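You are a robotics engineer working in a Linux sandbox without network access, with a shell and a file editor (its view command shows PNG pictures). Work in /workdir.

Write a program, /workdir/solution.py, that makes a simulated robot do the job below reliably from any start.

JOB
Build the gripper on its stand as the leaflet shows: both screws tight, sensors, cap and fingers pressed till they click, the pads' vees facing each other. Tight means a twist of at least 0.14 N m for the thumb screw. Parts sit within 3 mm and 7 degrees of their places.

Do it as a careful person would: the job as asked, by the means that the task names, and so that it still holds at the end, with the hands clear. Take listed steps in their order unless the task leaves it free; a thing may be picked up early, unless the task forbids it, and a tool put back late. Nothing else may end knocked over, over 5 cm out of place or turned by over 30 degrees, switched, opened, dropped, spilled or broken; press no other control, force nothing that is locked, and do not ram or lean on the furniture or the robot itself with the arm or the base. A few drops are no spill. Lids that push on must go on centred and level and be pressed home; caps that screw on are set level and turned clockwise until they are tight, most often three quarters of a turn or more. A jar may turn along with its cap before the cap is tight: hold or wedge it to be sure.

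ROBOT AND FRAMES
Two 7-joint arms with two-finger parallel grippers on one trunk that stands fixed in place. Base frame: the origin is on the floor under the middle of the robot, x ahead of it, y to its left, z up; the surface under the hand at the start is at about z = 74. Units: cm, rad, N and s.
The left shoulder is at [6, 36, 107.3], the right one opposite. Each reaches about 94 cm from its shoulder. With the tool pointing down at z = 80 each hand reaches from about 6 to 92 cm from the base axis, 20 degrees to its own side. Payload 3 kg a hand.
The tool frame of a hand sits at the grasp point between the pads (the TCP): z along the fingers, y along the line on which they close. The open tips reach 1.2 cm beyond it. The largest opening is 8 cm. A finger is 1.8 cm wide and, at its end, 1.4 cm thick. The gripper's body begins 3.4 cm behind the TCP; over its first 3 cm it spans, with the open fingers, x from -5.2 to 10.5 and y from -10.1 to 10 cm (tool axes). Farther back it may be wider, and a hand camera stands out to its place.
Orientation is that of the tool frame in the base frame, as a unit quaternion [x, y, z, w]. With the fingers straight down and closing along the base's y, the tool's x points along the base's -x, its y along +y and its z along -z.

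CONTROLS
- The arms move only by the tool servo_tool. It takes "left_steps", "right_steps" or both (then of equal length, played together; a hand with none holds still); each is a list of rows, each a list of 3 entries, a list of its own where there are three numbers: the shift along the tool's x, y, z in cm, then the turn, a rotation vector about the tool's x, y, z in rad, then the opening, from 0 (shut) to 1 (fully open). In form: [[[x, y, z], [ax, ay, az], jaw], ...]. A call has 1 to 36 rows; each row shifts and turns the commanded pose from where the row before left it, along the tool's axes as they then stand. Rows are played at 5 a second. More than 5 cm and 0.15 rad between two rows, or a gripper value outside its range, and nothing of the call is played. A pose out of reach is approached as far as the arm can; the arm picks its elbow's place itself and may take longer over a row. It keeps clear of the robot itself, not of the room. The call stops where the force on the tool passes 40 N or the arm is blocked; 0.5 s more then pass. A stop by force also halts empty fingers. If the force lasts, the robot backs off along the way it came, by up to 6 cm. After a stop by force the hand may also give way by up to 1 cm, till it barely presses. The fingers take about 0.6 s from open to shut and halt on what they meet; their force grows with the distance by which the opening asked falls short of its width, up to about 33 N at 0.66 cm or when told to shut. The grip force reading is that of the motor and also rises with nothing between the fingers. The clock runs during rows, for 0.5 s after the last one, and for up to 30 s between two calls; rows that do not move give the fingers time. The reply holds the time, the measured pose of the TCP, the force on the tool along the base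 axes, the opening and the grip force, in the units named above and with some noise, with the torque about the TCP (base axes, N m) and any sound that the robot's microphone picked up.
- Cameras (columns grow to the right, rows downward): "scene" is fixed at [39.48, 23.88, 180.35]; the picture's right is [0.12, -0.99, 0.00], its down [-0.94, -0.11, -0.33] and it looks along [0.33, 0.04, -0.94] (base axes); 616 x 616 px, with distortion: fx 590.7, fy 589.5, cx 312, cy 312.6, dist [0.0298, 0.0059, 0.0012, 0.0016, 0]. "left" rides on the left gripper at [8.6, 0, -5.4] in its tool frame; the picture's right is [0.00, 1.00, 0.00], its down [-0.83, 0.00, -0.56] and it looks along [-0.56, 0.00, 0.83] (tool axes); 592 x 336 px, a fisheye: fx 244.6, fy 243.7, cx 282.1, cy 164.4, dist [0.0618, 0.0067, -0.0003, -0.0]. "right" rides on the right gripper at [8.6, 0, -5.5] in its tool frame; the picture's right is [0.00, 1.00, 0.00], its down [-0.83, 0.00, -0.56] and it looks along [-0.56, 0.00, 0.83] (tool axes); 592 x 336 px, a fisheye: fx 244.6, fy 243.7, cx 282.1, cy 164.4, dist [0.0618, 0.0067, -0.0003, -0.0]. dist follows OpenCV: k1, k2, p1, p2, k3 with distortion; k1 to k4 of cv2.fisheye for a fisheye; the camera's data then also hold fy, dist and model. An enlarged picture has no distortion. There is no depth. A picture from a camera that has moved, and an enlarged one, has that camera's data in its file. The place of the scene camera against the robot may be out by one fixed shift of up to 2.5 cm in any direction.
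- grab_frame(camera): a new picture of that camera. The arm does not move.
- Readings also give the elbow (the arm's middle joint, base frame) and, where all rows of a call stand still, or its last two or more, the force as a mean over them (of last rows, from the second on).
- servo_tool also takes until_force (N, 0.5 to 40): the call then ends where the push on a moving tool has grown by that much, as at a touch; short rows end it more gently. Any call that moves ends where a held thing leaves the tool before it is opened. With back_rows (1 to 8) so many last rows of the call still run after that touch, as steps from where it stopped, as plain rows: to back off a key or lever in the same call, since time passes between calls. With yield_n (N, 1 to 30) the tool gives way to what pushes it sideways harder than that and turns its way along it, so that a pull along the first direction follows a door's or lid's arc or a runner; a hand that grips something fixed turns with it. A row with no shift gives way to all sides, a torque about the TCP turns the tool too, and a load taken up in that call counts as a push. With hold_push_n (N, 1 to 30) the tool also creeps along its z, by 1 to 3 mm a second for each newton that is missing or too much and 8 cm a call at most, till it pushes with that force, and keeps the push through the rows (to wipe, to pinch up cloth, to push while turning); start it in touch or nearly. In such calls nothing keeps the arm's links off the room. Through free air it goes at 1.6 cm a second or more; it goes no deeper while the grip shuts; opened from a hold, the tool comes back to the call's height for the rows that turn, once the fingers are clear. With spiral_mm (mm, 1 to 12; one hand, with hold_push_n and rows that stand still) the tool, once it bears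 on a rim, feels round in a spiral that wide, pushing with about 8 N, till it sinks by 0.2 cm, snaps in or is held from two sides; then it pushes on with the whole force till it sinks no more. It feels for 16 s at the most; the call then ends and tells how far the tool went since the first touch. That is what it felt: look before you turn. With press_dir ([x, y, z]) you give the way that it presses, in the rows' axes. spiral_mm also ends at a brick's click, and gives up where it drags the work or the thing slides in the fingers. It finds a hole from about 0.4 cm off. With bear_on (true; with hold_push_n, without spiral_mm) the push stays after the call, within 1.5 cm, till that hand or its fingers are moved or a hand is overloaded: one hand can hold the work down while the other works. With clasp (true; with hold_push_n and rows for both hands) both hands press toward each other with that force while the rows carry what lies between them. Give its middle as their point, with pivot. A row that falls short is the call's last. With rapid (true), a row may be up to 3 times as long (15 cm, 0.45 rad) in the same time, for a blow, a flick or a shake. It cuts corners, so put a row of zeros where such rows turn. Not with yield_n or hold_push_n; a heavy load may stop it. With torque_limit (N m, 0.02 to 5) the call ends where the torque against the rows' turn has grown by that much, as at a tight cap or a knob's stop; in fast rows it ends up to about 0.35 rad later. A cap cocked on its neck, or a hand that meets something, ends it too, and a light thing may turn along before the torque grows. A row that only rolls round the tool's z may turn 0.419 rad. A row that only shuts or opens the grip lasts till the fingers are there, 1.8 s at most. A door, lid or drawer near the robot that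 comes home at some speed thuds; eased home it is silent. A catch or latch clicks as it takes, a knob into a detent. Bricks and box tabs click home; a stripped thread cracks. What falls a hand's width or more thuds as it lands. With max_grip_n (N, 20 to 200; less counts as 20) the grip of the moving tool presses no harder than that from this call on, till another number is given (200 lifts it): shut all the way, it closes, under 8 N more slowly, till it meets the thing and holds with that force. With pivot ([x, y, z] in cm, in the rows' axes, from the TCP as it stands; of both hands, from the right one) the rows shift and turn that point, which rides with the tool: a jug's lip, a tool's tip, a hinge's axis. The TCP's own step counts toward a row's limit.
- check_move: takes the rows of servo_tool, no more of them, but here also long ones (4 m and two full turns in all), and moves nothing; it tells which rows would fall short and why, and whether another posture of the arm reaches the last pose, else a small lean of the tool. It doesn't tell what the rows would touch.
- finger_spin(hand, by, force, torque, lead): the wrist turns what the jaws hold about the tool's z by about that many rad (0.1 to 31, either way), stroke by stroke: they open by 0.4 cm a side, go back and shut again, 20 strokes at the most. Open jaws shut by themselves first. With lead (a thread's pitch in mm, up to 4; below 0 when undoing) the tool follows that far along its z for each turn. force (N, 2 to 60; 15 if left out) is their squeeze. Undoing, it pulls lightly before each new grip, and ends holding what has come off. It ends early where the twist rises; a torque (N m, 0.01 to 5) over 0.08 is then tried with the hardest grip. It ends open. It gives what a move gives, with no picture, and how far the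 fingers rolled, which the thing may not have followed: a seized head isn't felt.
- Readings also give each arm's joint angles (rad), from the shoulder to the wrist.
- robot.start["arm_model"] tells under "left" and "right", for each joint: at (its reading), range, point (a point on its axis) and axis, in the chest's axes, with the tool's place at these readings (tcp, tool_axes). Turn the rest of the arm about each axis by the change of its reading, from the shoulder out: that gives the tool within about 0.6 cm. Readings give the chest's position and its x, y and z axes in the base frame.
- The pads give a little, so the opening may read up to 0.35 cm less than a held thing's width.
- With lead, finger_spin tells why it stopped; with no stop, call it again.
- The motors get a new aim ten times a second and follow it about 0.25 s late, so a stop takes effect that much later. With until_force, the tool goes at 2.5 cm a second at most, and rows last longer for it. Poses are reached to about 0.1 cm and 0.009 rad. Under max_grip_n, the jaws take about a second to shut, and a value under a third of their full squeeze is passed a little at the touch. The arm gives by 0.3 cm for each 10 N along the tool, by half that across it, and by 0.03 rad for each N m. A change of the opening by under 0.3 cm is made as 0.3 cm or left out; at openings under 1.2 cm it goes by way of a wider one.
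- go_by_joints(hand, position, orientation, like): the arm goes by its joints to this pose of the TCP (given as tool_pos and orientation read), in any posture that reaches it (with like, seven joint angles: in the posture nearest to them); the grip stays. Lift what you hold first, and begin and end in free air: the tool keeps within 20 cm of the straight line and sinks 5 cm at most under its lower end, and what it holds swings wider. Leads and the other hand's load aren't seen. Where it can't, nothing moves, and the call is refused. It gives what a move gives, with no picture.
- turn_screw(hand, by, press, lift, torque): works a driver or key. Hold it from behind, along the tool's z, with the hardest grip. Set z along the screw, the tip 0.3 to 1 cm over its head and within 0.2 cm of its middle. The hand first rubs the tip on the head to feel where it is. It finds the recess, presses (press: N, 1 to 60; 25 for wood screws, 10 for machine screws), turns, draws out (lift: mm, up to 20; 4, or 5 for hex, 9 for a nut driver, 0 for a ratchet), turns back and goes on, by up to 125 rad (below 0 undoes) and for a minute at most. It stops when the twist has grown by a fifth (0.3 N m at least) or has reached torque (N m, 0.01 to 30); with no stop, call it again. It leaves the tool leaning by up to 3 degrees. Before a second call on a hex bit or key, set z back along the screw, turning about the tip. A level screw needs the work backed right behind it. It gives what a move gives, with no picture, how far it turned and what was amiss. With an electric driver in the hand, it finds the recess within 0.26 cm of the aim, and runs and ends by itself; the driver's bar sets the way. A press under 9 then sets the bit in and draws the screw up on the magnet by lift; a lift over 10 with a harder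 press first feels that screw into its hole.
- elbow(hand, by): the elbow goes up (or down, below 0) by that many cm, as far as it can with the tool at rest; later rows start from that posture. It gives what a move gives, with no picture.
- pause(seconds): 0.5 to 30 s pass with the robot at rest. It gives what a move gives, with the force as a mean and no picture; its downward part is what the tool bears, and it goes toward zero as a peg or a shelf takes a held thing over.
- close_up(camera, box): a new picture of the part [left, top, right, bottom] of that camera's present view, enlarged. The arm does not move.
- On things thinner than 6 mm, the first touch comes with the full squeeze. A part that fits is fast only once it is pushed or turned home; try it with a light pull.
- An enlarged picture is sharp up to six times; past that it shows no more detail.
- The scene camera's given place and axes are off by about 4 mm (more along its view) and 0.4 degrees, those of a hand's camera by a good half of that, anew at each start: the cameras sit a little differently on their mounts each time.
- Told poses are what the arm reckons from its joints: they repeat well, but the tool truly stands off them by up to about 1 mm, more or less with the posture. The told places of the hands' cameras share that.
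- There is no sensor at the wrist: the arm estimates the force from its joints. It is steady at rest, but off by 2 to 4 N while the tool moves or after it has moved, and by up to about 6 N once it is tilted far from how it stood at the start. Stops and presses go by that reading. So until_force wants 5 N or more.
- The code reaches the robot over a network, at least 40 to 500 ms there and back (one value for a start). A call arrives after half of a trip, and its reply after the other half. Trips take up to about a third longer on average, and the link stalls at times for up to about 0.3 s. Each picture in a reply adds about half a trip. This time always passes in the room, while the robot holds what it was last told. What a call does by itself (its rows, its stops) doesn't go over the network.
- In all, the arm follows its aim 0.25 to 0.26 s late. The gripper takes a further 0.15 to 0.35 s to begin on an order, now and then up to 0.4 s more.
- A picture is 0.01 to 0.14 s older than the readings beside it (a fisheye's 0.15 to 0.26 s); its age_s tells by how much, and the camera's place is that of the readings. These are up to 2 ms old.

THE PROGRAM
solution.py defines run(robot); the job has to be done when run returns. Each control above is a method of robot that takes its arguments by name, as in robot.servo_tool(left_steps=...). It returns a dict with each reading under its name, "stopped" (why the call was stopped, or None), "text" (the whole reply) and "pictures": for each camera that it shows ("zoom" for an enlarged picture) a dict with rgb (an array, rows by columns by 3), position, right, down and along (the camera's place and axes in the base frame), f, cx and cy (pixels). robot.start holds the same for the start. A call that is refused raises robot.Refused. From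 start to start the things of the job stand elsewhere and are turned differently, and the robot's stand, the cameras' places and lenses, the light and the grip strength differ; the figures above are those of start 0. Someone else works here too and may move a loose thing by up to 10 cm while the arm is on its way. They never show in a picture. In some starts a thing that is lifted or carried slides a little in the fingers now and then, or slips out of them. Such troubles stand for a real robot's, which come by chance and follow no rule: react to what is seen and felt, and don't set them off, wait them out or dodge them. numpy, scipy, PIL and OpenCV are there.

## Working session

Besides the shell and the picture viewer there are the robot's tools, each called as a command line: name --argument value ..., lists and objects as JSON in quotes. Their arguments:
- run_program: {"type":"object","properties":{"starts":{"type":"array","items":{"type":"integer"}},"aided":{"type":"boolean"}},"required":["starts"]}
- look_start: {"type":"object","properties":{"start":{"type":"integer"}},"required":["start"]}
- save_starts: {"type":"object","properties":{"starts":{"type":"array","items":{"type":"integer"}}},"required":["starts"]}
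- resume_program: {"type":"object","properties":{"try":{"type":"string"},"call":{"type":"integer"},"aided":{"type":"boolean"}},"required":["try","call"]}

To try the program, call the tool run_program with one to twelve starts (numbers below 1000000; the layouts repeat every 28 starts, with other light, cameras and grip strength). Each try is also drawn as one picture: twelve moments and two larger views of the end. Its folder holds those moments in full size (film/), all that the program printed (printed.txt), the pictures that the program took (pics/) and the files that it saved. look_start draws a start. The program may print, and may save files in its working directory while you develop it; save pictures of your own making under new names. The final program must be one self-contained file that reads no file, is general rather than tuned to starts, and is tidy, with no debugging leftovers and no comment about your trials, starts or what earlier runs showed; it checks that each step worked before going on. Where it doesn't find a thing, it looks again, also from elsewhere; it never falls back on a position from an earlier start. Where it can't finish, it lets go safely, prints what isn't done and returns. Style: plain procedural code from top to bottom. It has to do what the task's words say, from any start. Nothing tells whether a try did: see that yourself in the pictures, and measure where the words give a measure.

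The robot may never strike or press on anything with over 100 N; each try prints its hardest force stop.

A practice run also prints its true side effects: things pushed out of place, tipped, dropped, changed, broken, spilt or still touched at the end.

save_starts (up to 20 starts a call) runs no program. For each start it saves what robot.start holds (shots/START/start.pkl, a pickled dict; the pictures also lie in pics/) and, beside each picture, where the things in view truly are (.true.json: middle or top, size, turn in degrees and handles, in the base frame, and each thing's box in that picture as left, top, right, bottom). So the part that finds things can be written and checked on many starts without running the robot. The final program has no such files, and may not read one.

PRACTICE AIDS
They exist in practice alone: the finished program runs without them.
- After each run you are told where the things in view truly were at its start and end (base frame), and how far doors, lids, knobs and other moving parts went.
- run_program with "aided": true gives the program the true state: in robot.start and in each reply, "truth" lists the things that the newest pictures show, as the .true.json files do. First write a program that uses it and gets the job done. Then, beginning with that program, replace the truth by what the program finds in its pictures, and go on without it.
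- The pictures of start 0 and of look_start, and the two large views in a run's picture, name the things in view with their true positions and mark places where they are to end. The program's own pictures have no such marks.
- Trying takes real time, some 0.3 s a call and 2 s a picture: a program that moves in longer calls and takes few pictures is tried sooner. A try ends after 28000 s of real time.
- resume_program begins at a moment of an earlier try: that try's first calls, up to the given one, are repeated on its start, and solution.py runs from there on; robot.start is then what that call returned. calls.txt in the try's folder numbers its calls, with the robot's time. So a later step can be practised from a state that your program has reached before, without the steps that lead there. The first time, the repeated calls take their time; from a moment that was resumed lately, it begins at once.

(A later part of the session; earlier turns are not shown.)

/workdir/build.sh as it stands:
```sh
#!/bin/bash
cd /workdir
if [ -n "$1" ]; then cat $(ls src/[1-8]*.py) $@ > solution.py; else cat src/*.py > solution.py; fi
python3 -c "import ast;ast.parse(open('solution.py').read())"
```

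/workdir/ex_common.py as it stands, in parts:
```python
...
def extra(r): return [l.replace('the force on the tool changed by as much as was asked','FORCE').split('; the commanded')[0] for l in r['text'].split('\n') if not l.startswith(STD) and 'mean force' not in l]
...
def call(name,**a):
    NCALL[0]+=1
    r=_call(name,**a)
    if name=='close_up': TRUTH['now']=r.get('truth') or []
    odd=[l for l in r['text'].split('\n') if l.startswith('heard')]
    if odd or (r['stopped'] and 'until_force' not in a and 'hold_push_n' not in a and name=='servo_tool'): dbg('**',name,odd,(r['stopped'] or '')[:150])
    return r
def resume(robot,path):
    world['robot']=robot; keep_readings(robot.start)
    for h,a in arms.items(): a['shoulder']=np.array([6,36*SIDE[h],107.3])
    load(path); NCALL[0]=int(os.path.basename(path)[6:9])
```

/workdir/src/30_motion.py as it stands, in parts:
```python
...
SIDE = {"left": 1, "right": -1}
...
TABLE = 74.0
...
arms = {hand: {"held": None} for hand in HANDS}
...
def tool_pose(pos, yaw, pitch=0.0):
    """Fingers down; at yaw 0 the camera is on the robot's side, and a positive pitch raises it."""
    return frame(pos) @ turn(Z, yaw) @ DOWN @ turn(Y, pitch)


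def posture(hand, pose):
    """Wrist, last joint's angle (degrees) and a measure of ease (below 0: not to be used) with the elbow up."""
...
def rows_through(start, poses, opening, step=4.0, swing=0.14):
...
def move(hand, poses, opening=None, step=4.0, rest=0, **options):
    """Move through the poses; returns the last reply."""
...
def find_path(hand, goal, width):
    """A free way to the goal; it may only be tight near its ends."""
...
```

run_program --starts '[0,1,3,4,5,6,7,8]' --aided true

```text
start 0: the program ran to its end; ended at 1657 s after 493 calls; force stops 0; side effects: none; picture: runs/023_start0/film.png
truly, at the start (base frame, cm): gripper housing middle [81.6, 56.0, 76.4], turned -125.0 degrees; steel piston middle [78.2, 12.5, 75.8], turned 32.0 degrees; brass bush middle [71.6, 36.9, 74.5], turned -73.0 degrees; red wedge middle [81.0, 19.4, 74.6], turned 98.0 degrees; base jaw middle [74.3, 6.9, 75.6], turned -61.0 degrees; orange vee pad middle [59.2, -7.1, 74.9], turned 48.0 degrees; base jaw middle [81.9, -2.9, 75.6], turned 73.0 degrees; orange vee pad middle [55.9, -13.7, 74.9], turned -59.0 degrees; cover plate middle [65.5, 51.6, 74.2], turned -71.0 degrees; blue finger middle [60.1, 13.1, 74.9], turned -140.0 degrees; blue finger middle [73.3, -14.1, 74.9], turned -70.0 degrees; thumb screw middle [80.4, 38.2, 74.7], turned 122.0 degrees; yellow sensor middle [57.5, 27.2, 74.6], turned 30.0 degrees; thumb screw middle [64.5, 18.2, 74.8], turned -64.0 degrees; yellow sensor middle [80.4, 6.8, 74.6], turned 68.0 degrees; grease cap middle [66.7, -11.0, 77.0], turned -90.0 degrees
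truly, at the end (base frame, cm): gripper housing middle [72.0, 25.0, 79.4], turned 90.0 degrees; steel piston middle [72.1, 25.1, 79.8], turned -147.0 degrees; brass bush middle [72.1, 25.1, 79.9], turned -160.0 degrees; red wedge middle [72.1, 25.1, 81.0], turned 90.0 degrees; base jaw middle [72.1, 22.1, 82.0], turned -90.0 degrees; orange vee pad middle [72.1, 22.3, 87.9], turned -91.0 degrees; base jaw middle [72.1, 28.0, 82.0], turned 90.0 degrees; orange vee pad middle [57.4, 0.0, 74.9], turned -180.0 degrees; cover plate middle [72.1, 25.1, 82.0], turned 90.0 degrees; blue finger middle [72.1, 27.9, 85.4], turned 91.0 degrees; blue finger middle [72.1, 22.2, 85.4], turned 179.0 degrees; thumb screw middle [70.0, 29.2, 83.0], turned 12.0 degrees; yellow sensor middle [70.0, 20.8, 82.2], turned -89.0 degrees; thumb screw middle [74.1, 20.8, 83.0], turned 79.0 degrees; yellow sensor middle [74.1, 29.2, 82.2], turned 59.0 degrees; grease cap middle [72.0, 25.0, 82.7], turned -95.0 degrees
Setback: the pad is not where it was
Setback: the pad sits too badly in the fingers
Not finished (too many setbacks). Still to be mounted: second pad.

start 1: the program ran to its end; ended at 1729 s after 559 calls; force stops 0; side effects: none; picture: runs/023_start1/film.png
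truly, at the start (base frame, cm): gripper housing middle [79.7, 35.1, 76.4], turned 114.0 degrees; steel piston middle [70.7, 43.9, 75.8], turned 44.0 degrees; brass bush middle [60.9, 21.5, 74.5], turned -83.0 degrees; red wedge middle [88.2, 23.5, 74.6], turned -122.0 degrees; base jaw middle [64.1, 6.8, 75.6], turned -56.0 degrees; orange vee pad middle [62.2, -2.9, 74.9], turned -139.0 degrees; base jaw middle [63.3, 14.6, 75.6], turned 165.0 degrees; orange vee pad middle [65.1, -7.8, 74.9], turned 123.0 degrees; cover plate middle [82.0, 49.9, 74.2], turned -76.0 degrees; blue finger middle [69.8, 18.2, 74.9], turned 102.0 degrees; blue finger middle [80.2, -5.2, 74.9], turned -37.0 degrees; thumb screw middle [69.1, 25.3, 74.7], turned 43.0 degrees; yellow sensor middle [78.9, -16.4, 74.6], turned -89.0 degrees; thumb screw middle [80.4, 28.4, 74.7], turned 134.0 degrees; yellow sensor middle [62.0, -24.2, 74.6], turned -92.0 degrees; grease cap middle [71.7, -21.0, 77.0], turned -90.0 degrees
truly, at the end (base frame, cm): gripper housing middle [77.0, 15.0, 79.4], turned 90.0 degrees; steel piston middle [77.0, 15.0, 79.8], turned -147.0 degrees; brass bush middle [77.0, 15.0, 79.9], turned 83.0 degrees; red wedge middle [77.0, 15.0, 81.0], turned -89.0 degrees; base jaw middle [77.0, 11.9, 82.0], turned -90.0 degrees; orange vee pad middle [62.5, 0.0, 74.9], turned -180.0 degrees; base jaw middle [76.9, 17.9, 82.0], turned 90.0 degrees; orange vee pad middle [62.4, -8.2, 74.9], turned -119.0 degrees; cover plate middle [77.0, 15.1, 82.0], turned 90.0 degrees; blue finger middle [76.9, 17.8, 85.4], turned -180.0 degrees; blue finger middle [77.0, 12.0, 85.4], turned 180.0 degrees; thumb screw middle [79.1, 10.9, 83.0], turned 127.0 degrees; yellow sensor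 middle [79.0, 19.3, 82.2], turned 61.0 degrees; thumb screw middle [74.9, 19.2, 83.0], turned -12.0 degrees; yellow sensor middle [75.0, 10.8, 82.2], turned -121.0 degrees; grease cap middle [77.0, 15.0, 82.7], turned -151.0 degrees
Setback: the jaw slipped out of the fingers
Setback: the pad sits too badly in the fingers
Setback: no free way for the left hand
Setback: no free way for the left hand
Setback: no free way for the left hand
Setback: no free way for the left hand
Setback: no free way for the left hand
Setback: no free way for the left hand
Setback: no free way for the left hand
Setback: no free way for the left hand
Setback: no free way for the left hand
Setback: no free way for the left hand
Setback: no free way for the left hand
Setback: no free way for the left hand
Setback: no free way for the left hand
Setback: no free way for the left hand
Setback: no free way for the left hand
Not finished (too many setbacks). Still to be mounted: first pad, second pad.

start 3: the program ran to its end; ended at 1087 s after 387 calls; force stops 16, the hardest at 56 N; side effects: gripper finger is still touched; gripper pad is still touched; picture: runs/023_start3/film.png
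truly, at the start (base frame, cm): gripper housing middle [58.5, 19.0, 76.4], turned 82.0 degrees; steel piston middle [67.7, 23.9, 75.8], turned -62.0 degrees; brass bush middle [74.2, 24.9, 74.5], turned -154.0 degrees; red wedge middle [67.1, 28.4, 74.6], turned 5.0 degrees; base jaw middle [74.1, -26.9, 75.6], turned 104.0 degrees; orange vee pad middle [63.5, 1.5, 74.9], turned -154.0 degrees; base jaw middle [74.1, -5.2, 75.6], turned 58.0 degrees; orange vee pad middle [57.1, -29.1, 74.9], turned -22.0 degrees; cover plate middle [71.4, 45.5, 75.4], turned -72.0 degrees; blue finger middle [81.1, 18.0, 74.9], turned 99.0 degrees; blue finger middle [86.7, -22.7, 74.9], turned -54.0 degrees; thumb screw middle [81.0, -7.4, 74.8], turned -150.0 degrees; yellow sensor middle [68.2, -34.4, 74.6], turned 5.0 degrees; thumb screw middle [61.8, -24.0, 74.8], turned -57.0 degrees; yellow sensor middle [60.2, 8.4, 74.6], turned 124.0 degrees; grease cap middle [66.7, -26.0, 77.0], turned -90.0 degrees
truly, at the end (base frame, cm): gripper housing middle [80.2, -3.5, 76.9], turned -175.0 degrees; steel piston middle [80.3, -3.9, 76.8], turned 8.0 degrees; brass bush middle [80.3, -4.0, 76.8], turned -172.0 degrees; red wedge middle [80.5, -5.1, 76.8], turned -174.0 degrees; base jaw middle [77.8, -6.4, 76.8], turned -174.0 degrees; orange vee pad middle [63.5, 1.5, 74.9], turned -154.0 degrees; base jaw middle [83.4, -5.8, 76.8], turned 5.0 degrees; orange vee pad middle [78.7, -12.6, 76.7], turned 180.0 degrees; cover plate middle [80.5, -6.1, 76.8], turned 5.0 degrees; blue finger middle [83.7, -9.1, 76.7], turned 5.0 degrees; blue finger middle [78.2, -9.7, 76.7], turned -174.0 degrees; thumb screw middle [76.4, -7.5, 74.9], turned -175.0 degrees; yellow sensor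 middle [76.3, -6.7, 79.0], turned -175.0 degrees; thumb screw middle [84.8, -6.7, 78.9], turned 5.0 degrees; yellow sensor middle [84.6, -5.9, 74.8], turned 5.0 degrees; grease cap middle [80.5, -6.7, 76.9], turned 5.0 degrees
(right hand): the force on the tool passed its limit at 55 N (the readings are from after the stop); the commanded pose is now the measured one)
Setback: the right hand did not get through (stopped in row 2 (right hand): the force on the tool passed its limit at 53 N (the readings are from after the stop); the commanded pose is now the measured one)
Setback: the right hand did not get through (stopped in row 2 (right hand): the force on the tool passed its limit at 45 N (the readings are from after the stop); the commanded pose is now the measured one)
Setback: the right hand did not get through (stopped in row 2 (right hand): the force on the tool passed its limit at 55 N (the readings are from after the stop); the commanded pose is now the measured one)
Setback: the right hand did not get through (stopped in row 2 (right hand): the force on the tool passed its limit at 55 N (the readings are from after the stop); the commanded pose is now the measured one)
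Setback: the right hand did not get through (stopped in row 2 (right hand): the force on the tool passed its limit at 46 N (the readings are from after the stop); the commanded pose is now the measured one)
Setback: the right hand did not get through (stopped in row 2 (right hand): the force on the tool passed its limit at 53 N (the readings are from after the stop); the commanded pose is now the measured one)
Setback: the right hand did not get through (stopped in row 2 (right hand): the force on the tool passed its limit at 54 N (the readings are from after the stop); the commanded pose is now the measured one)
Setback: the right hand did not get through (stopped in row 2 (right hand): the force on the tool passed its limit at 55 N (the readings are from after the stop); the commanded pose is now the measured one)
Setback: the right hand did not get through (stopped in row 2 (right hand): the force on the tool passed its limit at 54 N (the readings are from after the stop); the commanded pose is now the measured one)
Setback: the right hand did not get through (stopped in row 2 (right hand): the force on the tool passed its limit at 54 N (the readings are from after the stop); the commanded pose is now the measured one)
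Not finished (too many setbacks). Still to be mounted: first pad, second pad.
Setback: the right hand did not get through (stopped in row 2 (right hand): the force on the tool passed its limit at 54 N (the readings are from after the stop); the commanded pose is now the measured one)

start 4: the program ran to its end; ended at 1034 s after 347 calls; force stops 3, the hardest at 40 N; side effects: gripper pad is still touched; picture: runs/023_start4/film.png
truly, at the start (base frame, cm): gripper housing middle [60.5, 40.1, 76.4], turned -33.0 degrees; steel piston middle [55.2, 18.2, 75.8], turned -91.0 degrees; brass bush middle [65.5, 58.3, 74.5], turned 174.0 degrees; red wedge middle [62.8, 13.0, 74.6], turned -6.0 degrees; base jaw middle [57.3, -13.7, 75.6], turned -98.0 degrees; orange vee pad middle [79.5, 4.4, 74.9], turned -73.0 degrees; base jaw middle [80.3, 11.1, 75.6], turned 145.0 degrees; orange vee pad middle [72.3, 5.4, 74.9], turned -22.0 degrees; cover plate middle [78.0, 53.7, 74.2], turned -83.0 degrees; blue finger middle [58.4, -6.6, 74.9], turned 55.0 degrees; blue finger middle [75.9, -4.0, 74.9], turned 107.0 degrees; thumb screw middle [62.0, -20.6, 74.7], turned -161.0 degrees; yellow sensor middle [65.1, 31.3, 74.6], turned -158.0 degrees; thumb screw middle [67.6, -25.4, 74.8], turned -116.0 degrees; yellow sensor middle [81.2, -17.6, 74.6], turned 45.0 degrees; grease cap middle [66.7, -16.0, 77.0], turned -90.0 degrees
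truly, at the end (base frame, cm): gripper housing middle [72.0, 20.0, 79.4], turned -89.0 degrees; steel piston middle [72.0, 20.0, 79.8], turned -162.0 degrees; brass bush middle [72.0, 20.0, 79.9], turned -8.0 degrees; red wedge middle [72.0, 19.9, 81.0], turned -89.0 degrees; base jaw middle [72.1, 16.9, 82.0], turned -89.0 degrees; orange vee pad middle [63.5, 15.1, 77.1], turned -106.0 degrees; orange vee pad middle [72.1, 17.2, 87.9], turned -89.0 degrees; cover plate middle [72.1, 20.0, 82.0], turned -89.0 degrees; blue finger middle [72.0, 22.7, 85.4], turned 91.0 degrees; blue finger middle [72.1, 17.0, 85.4], turned -90.0 degrees; thumb screw middle [69.9, 24.1, 83.0], turned 102.0 degrees; yellow sensor middle [74.0, 24.2, 82.2], turned 111.0 degrees; thumb screw middle [74.1, 15.8, 83.0], turned 31.0 degrees; yellow sensor middle [70.0, 15.7, 82.2], turned -178.0 degrees; grease cap middle [72.0, 20.0, 82.7], turned 29.0 degrees; leaflet middle [99.8, 22.3, 87.3], turned -73.0 degrees
Setback: the pad is not in its seat
Setback: no free way for the left hand
Setback: no free way for the left hand
Setback: no free way for the left hand
Setback: no free way for the left hand
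Setback: no free way for the left hand
Setback: no free way for the left hand
Setback: no free way for the left hand
Setback: no free way for the left hand
Setback: no free way for the left hand
Setback: no free way for the left hand
Setback: no free way for the left hand
Setback: no free way for the left hand
Setback: no free way for the left hand
Setback: no free way for the left hand
Not finished (too many setbacks). Still to be mounted: second pad.
Setback: no free way for the left hand

start 5: the program ran to its end; ended at 913 s after 302 calls; force stops 0; side effects: none; picture: runs/023_start5/film.png
truly, at the start (base frame, cm): gripper housing middle [71.2, 34.8, 76.4], turned 0.0 degrees; steel piston middle [77.4, 9.2, 75.8], turned 147.0 degrees; brass bush middle [56.8, 18.6, 74.5], turned 93.0 degrees; red wedge middle [57.6, 36.5, 74.6], turned -93.0 degrees; base jaw middle [73.2, 1.6, 75.6], turned 46.0 degrees; orange vee pad middle [60.5, -18.6, 74.9], turned 79.0 degrees; base jaw middle [84.1, -6.3, 75.6], turned 156.0 degrees; orange vee pad middle [82.9, 5.9, 74.9], turned -54.0 degrees; cover plate middle [79.4, 47.4, 74.2], turned -53.0 degrees; blue finger middle [82.0, 26.5, 74.9], turned -110.0 degrees; blue finger middle [61.9, 19.3, 74.9], turned -98.0 degrees; thumb screw middle [82.7, 12.7, 74.8], turned -84.0 degrees; yellow sensor middle [58.5, 6.2, 74.6], turned 100.0 degrees; thumb screw middle [54.4, -13.0, 74.7], turned -150.0 degrees; yellow sensor middle [72.9, -30.3, 74.6], turned -84.0 degrees; grease cap middle [66.7, -21.0, 77.0], turned -90.0 degrees
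truly, at the end (base frame, cm): gripper housing middle [72.0, 15.0, 79.4], turned 90.0 degrees; steel piston middle [71.9, 15.0, 79.8], turned 53.0 degrees; brass bush middle [71.9, 15.0, 79.9], turned -86.0 degrees; red wedge middle [72.0, 15.0, 81.0], turned 90.0 degrees; base jaw middle [71.9, 12.0, 82.0], turned -90.0 degrees; orange vee pad middle [60.5, -18.6, 74.9], turned 79.0 degrees; base jaw middle [72.0, 18.0, 82.0], turned 90.0 degrees; orange vee pad middle [74.9, -10.2, 74.9], turned -90.0 degrees; cover plate middle [72.0, 15.1, 82.0], turned -91.0 degrees; blue finger middle [82.0, 26.5, 74.9], turned -110.0 degrees; blue finger middle [61.9, 19.3, 74.9], turned -98.0 degrees; thumb screw middle [74.0, 10.8, 83.0], turned 77.0 degrees; yellow sensor middle [69.9, 10.9, 82.3], turned -88.0 degrees; thumb screw middle [69.9, 19.2, 83.0], turned 26.0 degrees; yellow sensor middle [72.9, -30.3, 74.6], turned -84.0 degrees; grease cap middle [72.0, 15.0, 82.7], turned -119.0 degrees
Setback: the jaw is not where it was
Setback: the right hand did not get through (None)
Setback: the right hand did not get through (None)
Setback: the right hand did not get through (None)
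Setback: the right hand did not get through (None)
Setback: the right hand did not get through (None)
Setback: the right hand did not get through (None)
Setback: the right hand did not get through (None)
Setback: the right hand did not get through (None)
Setback: the right hand did not get through (None)
Setback: the right hand did not get through (None)
Setback: the right hand did not get through (None)
Setback: the right hand did not get through (None)
Setback: the right hand did not get through (None)
Setback: the right hand did not get through (None)
Setback: the right hand did not get through (None)
Not finished (too many setbacks). Still to be mounted: first sensor, second sensor, first finger, second finger, first pad, second pad.

start 6: the program ran to its end; ended at 360 s after 122 calls; force stops 0; side effects: none; picture: runs/023_start6/film.png
truly, at the start (base frame, cm): gripper housing middle [84.7, 36.8, 76.4], turned 94.0 degrees; steel piston middle [65.2, -1.9, 75.8], turned 74.0 degrees; brass bush middle [60.2, 1.6, 74.5], turned 59.0 degrees; red wedge middle [55.8, 5.6, 74.6], turned 87.0 degrees; base jaw middle [67.7, 21.3, 75.6], turned -32.0 degrees; orange vee pad middle [80.9, 7.5, 74.9], turned -87.0 degrees; base jaw middle [77.5, -5.2, 75.6], turned -167.0 degrees; orange vee pad middle [81.3, -10.4, 74.9], turned -112.0 degrees; cover plate middle [60.8, 41.6, 74.2], turned -118.0 degrees; blue finger middle [67.1, 13.8, 74.9], turned -121.0 degrees; blue finger middle [60.9, -23.7, 74.9], turned 77.0 degrees; thumb screw middle [69.7, -13.0, 74.8], turned -109.0 degrees; yellow sensor middle [78.4, -16.0, 74.6], turned 154.0 degrees; thumb screw middle [80.3, -27.0, 74.8], turned -101.0 degrees; yellow sensor middle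 [72.2, -21.8, 74.6], turned -129.0 degrees; grease cap middle [66.7, -31.0, 77.0], turned -90.0 degrees
truly, at the end (base frame, cm): gripper housing middle [84.7, 36.8, 76.4], turned 94.0 degrees; steel piston middle [65.2, -1.9, 75.8], turned 74.0 degrees; brass bush middle [60.2, 1.6, 74.5], turned 59.0 degrees; red wedge middle [55.8, 5.6, 74.6], turned 87.0 degrees; base jaw middle [67.7, 21.3, 75.6], turned -32.0 degrees; orange vee pad middle [82.5, 16.8, 74.9], turned -88.0 degrees; base jaw middle [77.5, -5.2, 75.6], turned -167.0 degrees; orange vee pad middle [81.3, -10.4, 74.9], turned -112.0 degrees; cover plate middle [60.8, 41.6, 74.2], turned -118.0 degrees; blue finger middle [67.1, 13.8, 74.9], turned -121.0 degrees; blue finger middle [60.9, -23.7, 74.9], turned 77.0 degrees; thumb screw middle [69.7, -13.0, 74.8], turned -109.0 degrees; yellow sensor middle [78.4, -16.0, 74.6], turned 154.0 degrees; thumb screw middle [80.3, -27.0, 74.8], turned -101.0 degrees; yellow sensor middle [72.2, -21.8, 74.6], turned -129.0 degrees; grease cap middle [66.7, -31.0, 77.0], turned -90.0 degrees
Setback: the pad is not where it was
Setback: the screw cannot be taken
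Setback: the screw cannot be taken
Setback: the screw cannot be taken
Setback: the screw cannot be taken
Setback: the screw cannot be taken
Setback: the screw cannot be taken
Setback: the screw cannot be taken
Setback: the screw cannot be taken
Setback: the screw cannot be taken
Setback: the screw cannot be taken
Setback: the screw cannot be taken
Setback: the screw cannot be taken
Setback: the screw cannot be taken
Setback: the screw cannot be taken
Setback: the screw cannot be taken
Not finished (too many setbacks). Still to be mounted: housing, piston, bush, wedge, first jaw, second jaw, cover, first screw, second screw, cap, first sensor, second sensor, first finger, second finger, first pad, second pad.

start 7: the program ran to its end; ended at 343 s after 217 calls; force stops 2, the hardest at 40 N; side effects: none; picture: runs/023_start7/film.png
truly, at the start (base frame, cm): gripper housing middle [56.3, 24.9, 76.4], turned 80.0 degrees; steel piston middle [64.4, 39.5, 75.8], turned -81.0 degrees; brass bush middle [59.9, 44.2, 74.5], turned -62.0 degrees; red wedge middle [64.6, 21.3, 74.6], turned 47.0 degrees; base jaw middle [59.8, 13.2, 75.6], turned -7.0 degrees; orange vee pad middle [59.7, 6.5, 74.9], turned -47.0 degrees; base jaw middle [74.1, -1.2, 75.6], turned -8.0 degrees; orange vee pad middle [79.1, 23.0, 74.9], turned -144.0 degrees; cover plate middle [77.7, 46.8, 74.2], turned -106.0 degrees; blue finger middle [64.2, 28.4, 74.9], turned 113.0 degrees; blue finger middle [76.7, 30.4, 74.9], turned -135.0 degrees; thumb screw middle [74.4, 32.1, 74.7], turned 34.0 degrees; yellow sensor middle [76.4, -12.2, 74.6], turned 68.0 degrees; thumb screw middle [54.2, -10.8, 74.8], turned -38.0 degrees; yellow sensor middle [58.1, -2.3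, 74.6], turned 61.0 degrees; grease cap middle [66.7, -16.0, 77.0], turned -90.0 degrees
truly, at the end (base frame, cm): gripper housing middle [72.0, 20.0, 79.4], turned -90.0 degrees; steel piston middle [57.5, -17.5, 74.8], turned -48.0 degrees; brass bush middle [59.9, 44.2, 74.5], turned -62.0 degrees; red wedge middle [64.6, 21.3, 74.6], turned 47.0 degrees; base jaw middle [59.8, 13.2, 75.6], turned -7.0 degrees; orange vee pad middle [59.7, 6.5, 74.9], turned -47.0 degrees; base jaw middle [74.1, -1.2, 75.6], turned -8.0 degrees; orange vee pad middle [67.5, 45.0, 74.9], turned -179.0 degrees; cover plate middle [77.7, 46.8, 74.2], turned -106.0 degrees; blue finger middle [64.2, 28.4, 74.9], turned 113.0 degrees; blue finger middle [76.7, 30.4, 74.9], turned -135.0 degrees; thumb screw middle [74.4, 32.1, 74.7], turned 34.0 degrees; yellow sensor middle [76.4, -12.2, 74.6], turned 68.0 degrees; thumb screw middle [54.2, -10.8, 74.8], turned -38.0 degrees; yellow sensor middle [58.1, -2.3, 74.6], turned 61.0 degrees; grease cap middle [66.7, -16.0, 77.0], turned -90.0 degrees
Setback: the piston slipped out of the fingers
Not finished (too many setbacks). Still to be mounted: piston, bush, wedge, first jaw, second jaw, cover, first screw, second screw, cap, first sensor, second sensor, first finger, second finger, first pad, second pad.

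start 8: the program ran to its end; ended at 1154 s after 438 calls; force stops 1, the hardest at 40 N; side effects: none; picture: runs/023_start8/film.png
truly, at the start (base frame, cm): gripper housing middle [80.4, 23.6, 76.4], turned -99.0 degrees; steel piston middle [56.5, 15.4, 75.8], turned -38.0 degrees; brass bush middle [64.7, 41.3, 74.5], turned -35.0 degrees; red wedge middle [60.7, 24.2, 74.6], turned -133.0 degrees; base jaw middle [62.3, 8.7, 75.6], turned 166.0 degrees; orange vee pad middle [81.1, -21.7, 74.9], turned 27.0 degrees; base jaw middle [56.2, -19.8, 75.6], turned 166.0 degrees; orange vee pad middle [62.3, 3.7, 74.9], turned 76.0 degrees; cover plate middle [82.9, 40.9, 74.2], turned -116.0 degrees; blue finger middle [74.3, -21.6, 74.9], turned -139.0 degrees; blue finger middle [56.7, -30.6, 74.9], turned -126.0 degrees; thumb screw middle [66.5, -36.0, 74.8], turned -113.0 degrees; yellow sensor middle [73.3, -9.5, 74.6], turned -162.0 degrees; thumb screw middle [75.7, -28.3, 74.8], turned -14.0 degrees; yellow sensor middle [81.9, 8.0, 74.6], turned -134.0 degrees; grease cap middle [66.7, -26.0, 77.0], turned -90.0 degrees
truly, at the end (base frame, cm): gripper housing middle [72.0, 10.0, 79.4], turned 90.0 degrees; steel piston middle [72.1, 10.0, 79.8], turned -101.0 degrees; brass bush middle [72.1, 10.0, 79.9], turned -63.0 degrees; red wedge middle [72.0, 10.0, 81.0], turned 90.0 degrees; base jaw middle [72.1, 13.0, 82.0], turned 90.0 degrees; orange vee pad middle [79.4, 15.0, 75.0], turned 170.0 degrees; base jaw middle [72.0, 7.2, 82.0], turned -91.0 degrees; orange vee pad middle [72.0, 7.5, 87.9], turned -91.0 degrees; cover plate middle [72.1, 10.1, 82.0], turned 89.0 degrees; blue finger middle [72.0, 7.2, 85.4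], turned -91.0 degrees; blue finger middle [72.1, 12.9, 85.4], turned 179.0 degrees; thumb screw middle [70.0, 14.2, 83.0], turned 38.0 degrees; yellow sensor middle [70.0, 5.8, 82.2], turned -107.0 degrees; thumb screw middle [74.1, 5.8, 83.0], turned -169.0 degrees; yellow sensor middle [74.1, 14.2, 82.2], turned 37.0 degrees; grease cap middle [72.0, 10.0, 82.7], turned 45.0 degrees
Setback: the fingers did not get hold of the sensor
Setback: the pad sits too badly in the fingers
Setback: the pad is not in its seat
Setback: the pad cannot be taken
Setback: the pad cannot be taken
Setback: the pad cannot be taken
Setback: the pad cannot be taken
Setback: the pad cannot be taken
Setback: the pad cannot be taken
Setback: the pad cannot be taken
Setback: the pad cannot be taken
Setback: the pad cannot be taken
Setback: the pad cannot be taken
Setback: the pad cannot be taken
Setback: the pad cannot be taken
Setback: the pad cannot be taken
Not finished (too many setbacks). Still to be mounted: second pad.
```

```bash
cd /workdir; for s in 0 1; do echo == $s; sed -n '/>> .*pad/,$p' runs/023_start$s/log.txt | grep -v refit | head -34 | cut -c1-170; done
```

```text
== 0
311:49 >> pad left (.20 1.00 y 180 0)
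313:49 look pad (.00 -.03 -.03) [0. 0. 0.] TRUE ([ 3.48 6.63 -.01] 0)
313:50 !! SETBACK the pad is not where it was [ 55.76 -13.83 80.2 ]
320:52 missing []
320:52 >> pad left (.20 1.00 y 180 0)
323:52 look pad (.93) [.12 .01 .01] TRUE ([-.11 -.03 -.05] 0)
325:53 at part [ .04 -.08 -.05] False
326:53 width 2.18 2.20
329:53 in hand [ .11 0. -.03] ray -.10 .31 (.85 .84) TRUE ([ .13 -.05 .07] 1)
330:54 entry [-0. -.05 1.61]
331:54 down [ .05 -.03 .05] [-1.7 -.1 4. ] []
332:54 centred [-.16 .26 -0. ] [ 0. -.08 2.08] [-.9 -1.3 -1.2]
335:54 confirm pad .39 0 [ .08 -.01 0. ] TRUE ([ .25 -.38 .15] 0)
335:55 >> moving the pad right (.22 1.00 x 180 -135) [56.62 .25]
338:55 look pad (.89) [ .04 -.02 .02] TRUE ([-.02 -.05 -.02] 0)
340:56 at part [-.07 .01 -.03] False
341:56 width 1.98 2.04
346:56 >> moving the pad left (.22 1.00 x 180 -90) [57.28 .89]
349:56 look pad (.28 .82 .60) [-.72 .66 .04] TRUE ([-.08 .04 -.04] 90)
349:57 >> moving the pad right (.22 1.00 x 0 90) [57.28 .89]
352:57 look pad (.88) [-.03 -.04 -.03] TRUE ([-.05 .09 -.01] 90)
354:58 at part [-.03 -.01 .03] False
355:58 width 1.92 2.04
360:58 >> moving the pad right (.22 1.00 x 0 70) [57.39 -.19]
362:58 look pad (.88) [.23 .06 .03] TRUE ([ .07 .04 -.03] 90)
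364:59 at part [-.04 -.01 -.03] False
365:59 width 1.98 2.04
370:59 >> pad left (.22 1.00 x 0 0)
373:59 look pad (.86) [.09 .15 .05] TRUE ([-.09 -.05 -.04] 180)
375:60 at part [.05 .04 .03] False
376:60 width 1.86 2.04
380:60 in hand [-.03 -.06 -.02] ray .01 1.26 (.86 .86) TRUE ([ .06 -.05 .06] 179)
380:61 !! SETBACK the pad sits too badly in the fingers [71.42 27.45 90.67]
389:63 missing []
== 1
331:53 >> pad left (.20 1.00 y 180 0)
333:53 look pad (.95) [-.1 -.09 -.01] TRUE ([ .1 -.04 .02] 0)
335:54 at part [-.04 .04 -.05] False
336:54 width 2.16 2.20
339:54 in hand [ .01 -.01 -.03] ray -.02 .19 (.89 .89) TRUE ([ 0. .06 -.05] 0)
340:55 entry [-0. .01 1.54]
341:55 down [.07 .03 .58] [ .9 -.6 -.4] ['row 6 (left hand): FORCE']
342:55 spiral [ .16 -.04 .57] [-.3 -1.2 8.3] ['the left went: [.06, -.08, -.02]']
344:55 in hand [ .02 -.01 -.03] ray -.03 .05 (.89 .89) TRUE ([ .02 0. -.04] 1)
344:56 !! SETBACK the pad sits too badly in the fingers [76.9 12.54 89.77]
352:58 missing []
352:58 >> pad left (.22 1.00 x 0 0)
354:58 look pad (.89) [-.05 -.01 -0. ] TRUE ([-.01 -.11 -0. ] 0)
356:59 at part [-.06 .05 .04] False
357:59 width 1.86 2.04
358:59 !! SETBACK no free way for the left hand [65.13 -7.62 77.41]
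366:61 missing []
366:61 >> pad left (.22 1.00 x 0 0)
368:61 look pad (.90) [-.06 -.07 -.01] TRUE ([ .08 -.03 0. ] 0)
370:62 at part [ .01 .04 -0. ] False
371:62 width 1.86 2.04
372:62 !! SETBACK no free way for the left hand [62.71 -7.5 77.42]
380:64 missing []
380:64 >> pad left (.22 1.00 x 0 0)
382:64 look pad (.91) [-.05 -.04 -.01] TRUE ([ .09 -.01 -0. ] 0)
384:65 at part [ .01 .03 -.06] False
385:65 width 1.86 2.04
386:65 !! SETBACK no free way for the left hand [62.59 -7.39 77.48]
394:67 missing []
394:67 >> pad left (.22 1.00 x 0 0)
396:67 look pad (.92) [-.06 -.02 .01] TRUE ([ .09 -.06 0. ] 0)
398:68 at part [-.06 -.01 .05] False
399:68 width 1.86 2.04
400:68 !! SETBACK no free way for the left hand [62.47 -7.45 77.44]
```

```bash
cd /workdir; for s in 3 4 8; do echo == $s; sed -n '/>> pad/,$p' runs/023_start$s/log.txt | grep -v refit | grep -v "missing \[\]" | head -26 | cut -c1-150; done; cat > pk.py <<'E'
import sys
from PIL import Image,ImageDraw
# pk.py cols size run:start:n,n ...
cols,s=int(sys.argv[1]),int(sys.argv[2]); F=[]
for a in sys.argv[3:]:
    r,st,ns=a.split(':'); F+=[('%s/%s'%(st,n),'/workdir/runs/%s_start%s/v%03d.jpg'%(r,st,int(n))) for n in ns.split(',')]
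W=Image.new('RGB',(s*cols,s*((len(F)+cols-1)//cols)))
for i,(t,f) in enumerate(F):
    im=Image.open(f).resize((s,s),Image.LANCZOS); ImageDraw.Draw(im).text((3,3),t,fill=(255,255,0)); W.paste(im,(s*(i%cols),s*(i//cols)))
W.save('/workdir/pics/m0.png')
E
python3 pk.py 5 330 023:0:53,54,55,56,59 023:1:53,54,55,58,61
```

```text
== 3
336:55 >> pad right (.20 1.00 y 0 0)
339:55 look pad (.93) [-.09 .11 -0. ] TRUE ([ .15 -.1 .01] 0)
341:56 at part [-.01 .03 .02] False
342:56 width 2.16 2.20
345:56 in hand [.06 .03 .16] ray .04 -.01 (.90 .90) TRUE ([ .16 -.01 .22] 1)
346:57 entry [.02 .02 2.09]
347:57 down [.02 .07 1.96] [ 0. .3 -1.8] ['row 3 (right hand): FORCE']
348:57 spiral [ .16 -.24 .83] [-2.8 6.8 3.9] ['the right went: [.16, -.26, .04]']
350:57 in hand [-.02 -.02 .01] ray .02 .06 (.90 .90) TRUE ([ .1 -.02 -.01] 0)
351:58 entry [ .03 -.28 1.65]
352:58 down [ .04 -.28 1.65] [-.2 -1.2 -1.3] ['row 3 (right hand): FORCE']
353:58 spiral [-.19 .23 1.63] [-.3 -2.3 -1.5] ['the right went: [-.24, .5, .03]', 'row 4 (right hand): SANK']
355:58 in hand [-.02 .02 .04] ray .04 -.12 (.93 .93) TRUE ([ .06 -.04 -0. ] 1)
355:59 !! SETBACK the pad sits too badly in the fingers [72.07 7.5 89. ]
357:59 ** servo_tool [] row 2 (right hand): the force on the tool passed its limit at 56 N (the readings are from after the stop); the commanded pose 
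357:59 !! SETBACK the right hand did not get through (row 2 (right hand): the force on the tool passed its limit at 56 N (the readings are from after 
359:59 ** servo_tool [] row 2 (right hand): the force on the tool passed its limit at 50 N (the readings are from after the stop); the commanded pose 
359:59 !! SETBACK the right hand did not get through (row 2 (right hand): the force on the tool passed its limit at 50 N (the readings are from after 
361:59 ** servo_tool [] row 2 (right hand): the force on the tool passed its limit at 53 N (the readings are from after the stop); the commanded pose 
361:59 !! SETBACK the right hand did not get through (row 2 (right hand): the force on the tool passed its limit at 53 N (the readings are from after 
363:59 ** servo_tool [] row 2 (right hand): the force on the tool passed its limit at 53 N (the readings are from after the stop); the commanded pose 
363:59 !! SETBACK the right hand did not get through (row 2 (right hand): the force on the tool passed its limit at 53 N (the readings are from after 
365:59 ** servo_tool [] row 2 (right hand): the force on the tool passed its limit at 55 N (the readings are from after the stop); the commanded pose 
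365:59 !! SETBACK the right hand did not get through (row 2 (right hand): the force on the tool passed its limit at 55 N (the readings are from after 
367:59 ** servo_tool [] row 2 (right hand): the force on the tool passed its limit at 53 N (the readings are from after the stop); the commanded pose 
367:59 !! SETBACK the right hand did not get through (row 2 (right hand): the force on the tool passed its limit at 53 N (the readings are from after 
== 4
292:48 >> pad left (.22 1.00 x 180 0)
294:48 look pad (.92) [ .09 -.05 .04] TRUE ([-0. .04 -.08] 0)
296:49 at part [-.04 -.08 -.04] False
297:49 width 1.87 2.04
300:49 in hand [-.04 .08 .02] ray .04 1.03 (.88 .88) TRUE ([-.03 .08 .11] 0)
301:50 entry [-.04 -.01 1.71]
302:50 down [-.03 -.01 1.16] [ 1.2 .3 -.2] ['row 3 (left hand): FORCE']
303:50 spiral [ .33 -.23 -.07] [-3.3 .9 1.7] ['the left went: [.29, -.22, .05]', 'row 4 (left hand): SANK']
304:50 centred [-.22 .2 -0. ] [ .13 -0. 1.87] [-.8 -1.6 -.1]
307:50 confirm pad .70 0 [ .07 -.12 0. ] TRUE ([ .23 -.08 -.46] 0)
307:51 >> pad left (.22 1.00 x 0 7)
309:51 look pad (.92) [-.02 -.07 .03] TRUE ([ .08 -.09 -.07] 0)
311:52 at part [ .02 -.04 -.08] False
312:52 width 1.89 2.04
316:52 in hand [-.04 -.08 -.03] ray .02 1.98 (.89 .89) TRUE ([-.05 -.04 .02] 0)
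317:53 entry [.06 .1 2.43]
318:53 down [ .2 .08 -.4 ] [-.2 -.9 .9] []
319:53 centred [ .17 .14 -0. ] [ .05 -.06 2.58] [-.7 -.6 .5]
322:53 confirm pad .00 0 [0. 0. 0.] TRUE ([ 1.64 -3.44 -4.38] 0)
323:54 confirm pad .00 0 [0. 0. 0.] TRUE ([ 5.45 -1.19 -26.47] 0)
324:55 confirm pad .00 0 [0. 0. 0.] TRUE ([ 159.9 47.97 -1014.04] 0)
324:56 !! SETBACK the pad is not in its seat [71.39 21.65 93.23]
326:56 in seat? () TRUE ([ 159.9 47.97 -1014.04] 0)
326:56 !! SETBACK no free way for the left hand [71.44 21.65 96.19]
328:56 in seat? () TRUE ([ 159.9 47.97 -1014.04] 0)
339:56 >> moving the pad left (.22 1.00 x 0 97) [63.48 37.25]
== 8
303:49 >> pad left (.22 1.00 x 0 0)
305:49 look pad (.87) [ .19 -0. .04] TRUE ([-.01 .03 -.04] 0)
307:50 at part [ .01 .03 -.01] False
308:50 width 1.88 2.04
312:50 in hand [-.02 -.09 -.08] ray -.03 .89 (.87 .87) TRUE ([-.02 -.11 .07] 0)
313:51 entry [-0. -.06 1.74]
314:51 down [ .05 .02 -.05] [ .9 -.6 5.2] []
314:51 centred [-.08 -.01 -0. ] [.08 .01 1.85] [ .9 -.6 5.2]
317:51 confirm pad .80 0 [ .21 0. -0. ] TRUE ([-.04 .05 -.24] 0)
317:52 >> pad right (.22 1.00 x 0 -7)
320:52 look pad (.91) [ .32 -.01 .05] TRUE ([-.22 .14 -.06] 0)
322:53 at part [ 0. 0. -.01] False
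323:53 width 1.96 2.04
327:53 in hand [ .2 -.03 -.01] ray -.17 1.13 (.77 .74) TRUE ([ .3 -.08 .03] 0)
327:54 !! SETBACK the pad sits too badly in the fingers [72.13 12.58 91.54]
336:56 >> pad left (.20 1.00 y 0 0)
338:56 look pad (.93) [ .31 -.23 .02] TRUE ([-.11 .03 -.01] 0)
340:57 at part [-.06 -.06 0. ] False
341:57 width 2.19 2.20
344:57 in hand [ .07 .03 -.1 ] ray -.11 1.09 (.88 .08) TRUE ([.11 0. .04] 1)
345:58 entry [-.01 -0. 2.59]
346:58 down [-.02 .05 -.53] [ .8 -.5 1.8] []
346:58 centred [-0. -.12 -0. ] [0. .12 2.9 ] [ .8 -.5 1.8]
347:58 ** servo_tool ['heard: thud'] 
349:58 confirm pad .00 0 [0. 0. 0.] TRUE ([-1. -3.81 -6.6 ] 0)
350:59 confirm pad .00 0 [0. 0. 0.] TRUE ([ -1.1 .32 -50.14] 0)
```

View /workdir/pics/m0.png

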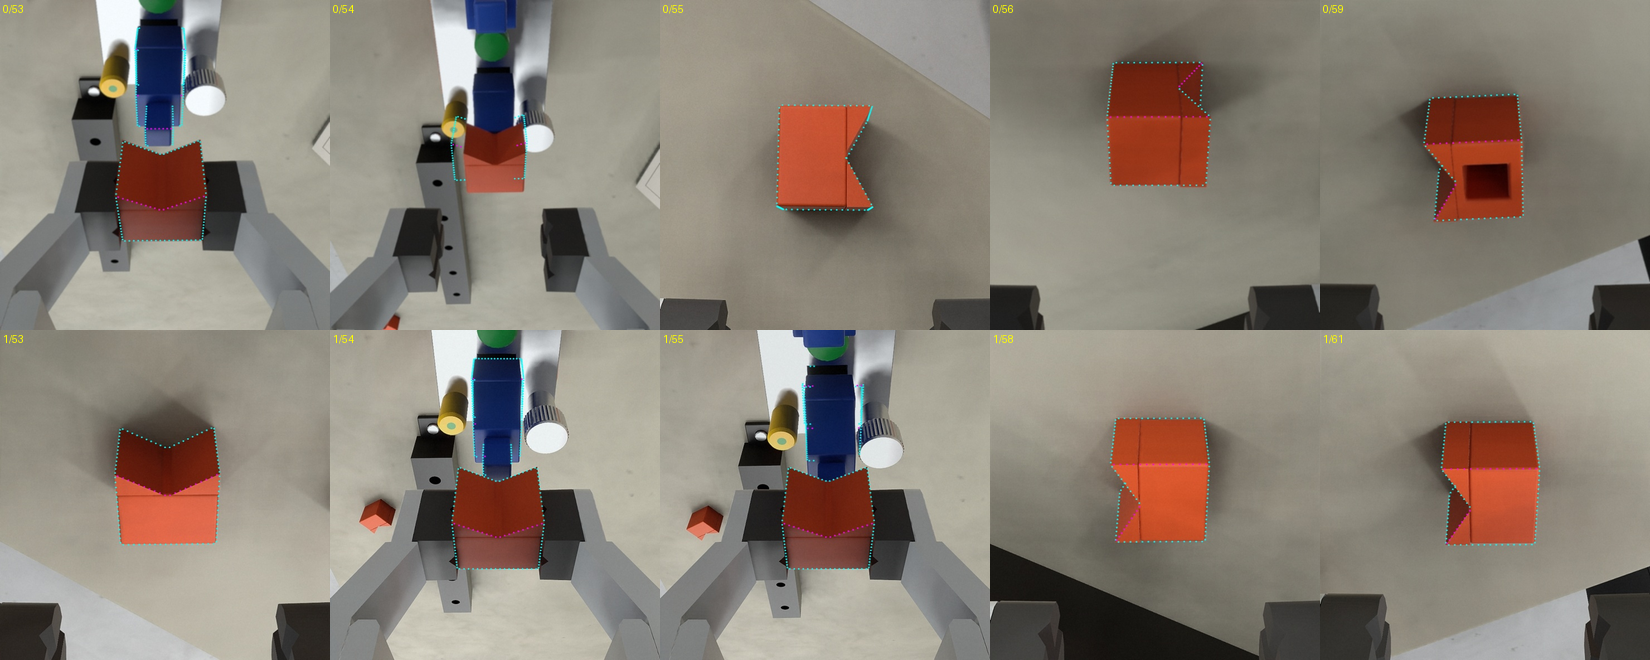

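```bash
cd /workdir; echo == 5; grep -B12 -A6 -m1 "did not get" runs/023_start5/log.txt | cut -c1-170; grep -A3 -m1 "look jaw (.[0-4]" runs/023_start5/log.txt | cut -c1-170; echo == 6; head -14 runs/023_start6/log.txt | cut -c1-170;  echo == 7; sed -n '/>> piston/,$p' runs/023_start7/log.txt | grep -v "refit\|at part" | head -30 | cut -c1-150
```

```text
== 5
243:40 refit cover [ .01 -.01 .01] -.11 .85 183
243:40 refit cap [-.11 .11 -.01] -.00 .77 61
243:40 refit cap [-.02 -.18 .01] -.00 .80 61
243:40 confirm cap .74 0 [-.02 -.17 0. ] TRUE ([-.06 -.22 0. ] 0)
243:41 >> sensor right (0 3.10 y 0 70)
246:41 look sensor (.69) [-.16 .18 -.01] TRUE ([ .14 -.18 -.03] 90)
248:42 at part [ .01 -.08 -.05] False
249:42 width 1.12 1.28
253:42 in hand [-.13 -0. -.06] ray .07 .30 (.79 .57) TRUE ([ .2 .01 -.04] 0)
253:42 refit cover [-.05 -.26 -.01] .09 .77 169
254:43 entry [ .01 -.01 2.37]
255:43 down [ .03 -.02 .42] [1.9 1.4 .2] []
259:43 !! SETBACK the right hand did not get through (None) [69.83 10.23 87.85]
262:43 !! SETBACK the right hand did not get through (None) [69.77 10.16 91.03]
265:43 !! SETBACK the right hand did not get through (None) [69.74 10.1 94.11]
268:43 !! SETBACK the right hand did not get through (None) [69.78 10.02 97.13]
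271:43 !! SETBACK the right hand did not get through (None) [69.86 9.75 99.45]
274:43 !! SETBACK the right hand did not get through (None) [ 69.89 9.6 100.96]
277:43 !! SETBACK the right hand did not get through (None) [ 70.02 9.39 101.94]
== 6
29:1 missing []
29:1 >> moving the pad left (.22 1.00 x 0 14) [77.28 20. ]
31:1 look pad (.00 -.03 -.03) [-.06 -0. 0. ] TRUE ([1.68 9.25 .01] 0)
31:2 !! SETBACK the pad is not where it was [79.64 7.43 79.86]
37:4 missing []
37:4 !! SETBACK the screw cannot be taken [79.53 7.64 94.56]
43:6 missing []
43:6 !! SETBACK the screw cannot be taken [79.41 7.91 94.59]
49:8 missing []
49:8 !! SETBACK the screw cannot be taken [79.31 8.17 94.6 ]
55:10 missing []
55:10 !! SETBACK the screw cannot be taken [78.97 8.32 94.6 ]
61:12 missing []
61:12 !! SETBACK the screw cannot be taken [78.7 8.47 94.52]
== 7
52:5 >> piston left (0 3.10 y 0 0)
54:5 look piston (.72) [ .17 -.08 -.01] TRUE ([-.13 .01 .02] 0)
57:6 width .90 1.00
59:6 ** servo_tool [] row 1 (left hand): the held thing left the tool; the commanded pose is now the measured one
59:6 !! SETBACK the piston slipped out of the fingers [64.5 39.49 80.18]
65:8 missing []
65:8 >> moving the piston left (0 1.79 z 0 -90) [ 57.6 -19.26]
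67:8 look piston (.57 .54 .15) [ .05 -.04 -.01] TRUE ([-.04 -0. .01] 101)
70:9 width 3.50 3.58
76:9 >> moving the piston left (0 3.10 y 0 100) [ 55.84 -17.5 ]
78:9 look piston (.67) [-.04 -.02 -.01] TRUE ([.04 .02 .01] 101)
81:10 width .90 1.00
86:10 >> moving the piston left (0 3.10 y 0 -101) [ 55.84 -17.5 ]
88:10 look piston (.49 .51 .11) [.17 .08 .02] TRUE ([-.07 .02 -.02] 101)
91:11 width .90 1.00
96:11 >> moving the piston left (0 3.10 y 0 -101) [ 55.84 -17.5 ]
98:11 look piston (.53 .50 .11) [.04 .04 .01] TRUE ([-.14 .06 -.01] 101)
101:12 width .90 1.00
106:12 >> moving the piston left (0 3.10 y 0 -101) [ 55.84 -17.5 ]
108:12 look piston (.50 .53 .11) [.09 .01 .02] TRUE ([-.09 .09 -.02] 101)
111:13 width .90 1.00
116:13 >> moving the piston left (0 3.10 y 0 -101) [ 55.84 -17.5 ]
118:13 look piston (.54 .51 .11) [-0. -.03 .01] TRUE ([-.1 .03 -.01] 101)
121:14 width .90 1.00
126:14 >> moving the piston left (0 3.10 y 0 -101) [ 55.84 -17.5 ]
128:14 look piston (.55 .52 .10) [ .04 -.06 .01] TRUE ([-.14 .06 -.02] 101)
131:15 width .90 1.00
136:15 >> moving the piston left (0 3.10 y 0 -101) [ 55.84 -17.5 ]
138:15 look piston (.55 .52 .10) [ .12 -.07 .02] TRUE ([-.22 .07 -.02] 101)
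141:16 width .90 1.00
```

```bash
cd /workdir; sed -n '254,262p' runs/023_start5/calls.txt; ls runs/023_start5/state*; cat > ex.py <<'E'


def run(robot):
    resume(robot,'/workdir/runs/023_start5/state_243_cap.pkl')
    for h,a in arms.items(): a.update(aim=a['pose'],opening=a['width'])
    hand='right'; arm=arms[hand]
    print(arm['pose'],np.degrees(arm['joints']),posture(hand,arm['pose']),robot.start['right_elbow'])
    place = tool_pose(arms[hand]["shoulder"] * [1, 1, 0] + [36, SIDE[hand] * 14, TABLE + 28], 0)
    path=find_path(hand,place,arm['width'])
    for p in path[::3]: print(p[:3,3],p[:3,2],np.array(posture(hand,p)[1:]))
    rows=rows_through(arm['aim'],path,arm['opening'])
    print(len(rows),robot.check_move(right_steps=rows[:36])['text'])
    r=move(hand,path); print(extra(r)); print(arm['pose'],np.degrees(arm['joints']))
    r=call('go_by_joints',hand=hand,position=place[:3,3].tolist(),orientation=Rotation.from_matrix(place[:3,:3]).as_quat().tolist(),like=[-0.24,-0.4,-0.15,2.6,-0.09,0.93,-0.31]); print(extra(r),arm['pose'],np.degrees(arm['joints']))
E
./build.sh ex_common.py ex.py
```

```text
254 856.4 s servo_tool
255 858.4 s servo_tool
256 860.1 s servo_tool
257 861.6 s servo_tool
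258 865.3 s servo_tool
259 866.2 s servo_tool
260 867.5 s servo_tool
261 868.6 s servo_tool
262 870.4 s servo_tool
runs/023_start5/state_029_survey.pkl
runs/023_start5/state_074_housing.pkl
runs/023_start5/state_099_piston.pkl
runs/023_start5/state_113_bush.pkl
runs/023_start5/state_127_wedge.pkl
runs/023_start5/state_148_first_jaw.pkl
runs/023_start5/state_162_second_jaw.pkl
runs/023_start5/state_176_cover.pkl
runs/023_start5/state_201_first_screw.pkl
runs/023_start5/state_229_second_screw.pkl
runs/023_start5/state_243_cap.pkl
```

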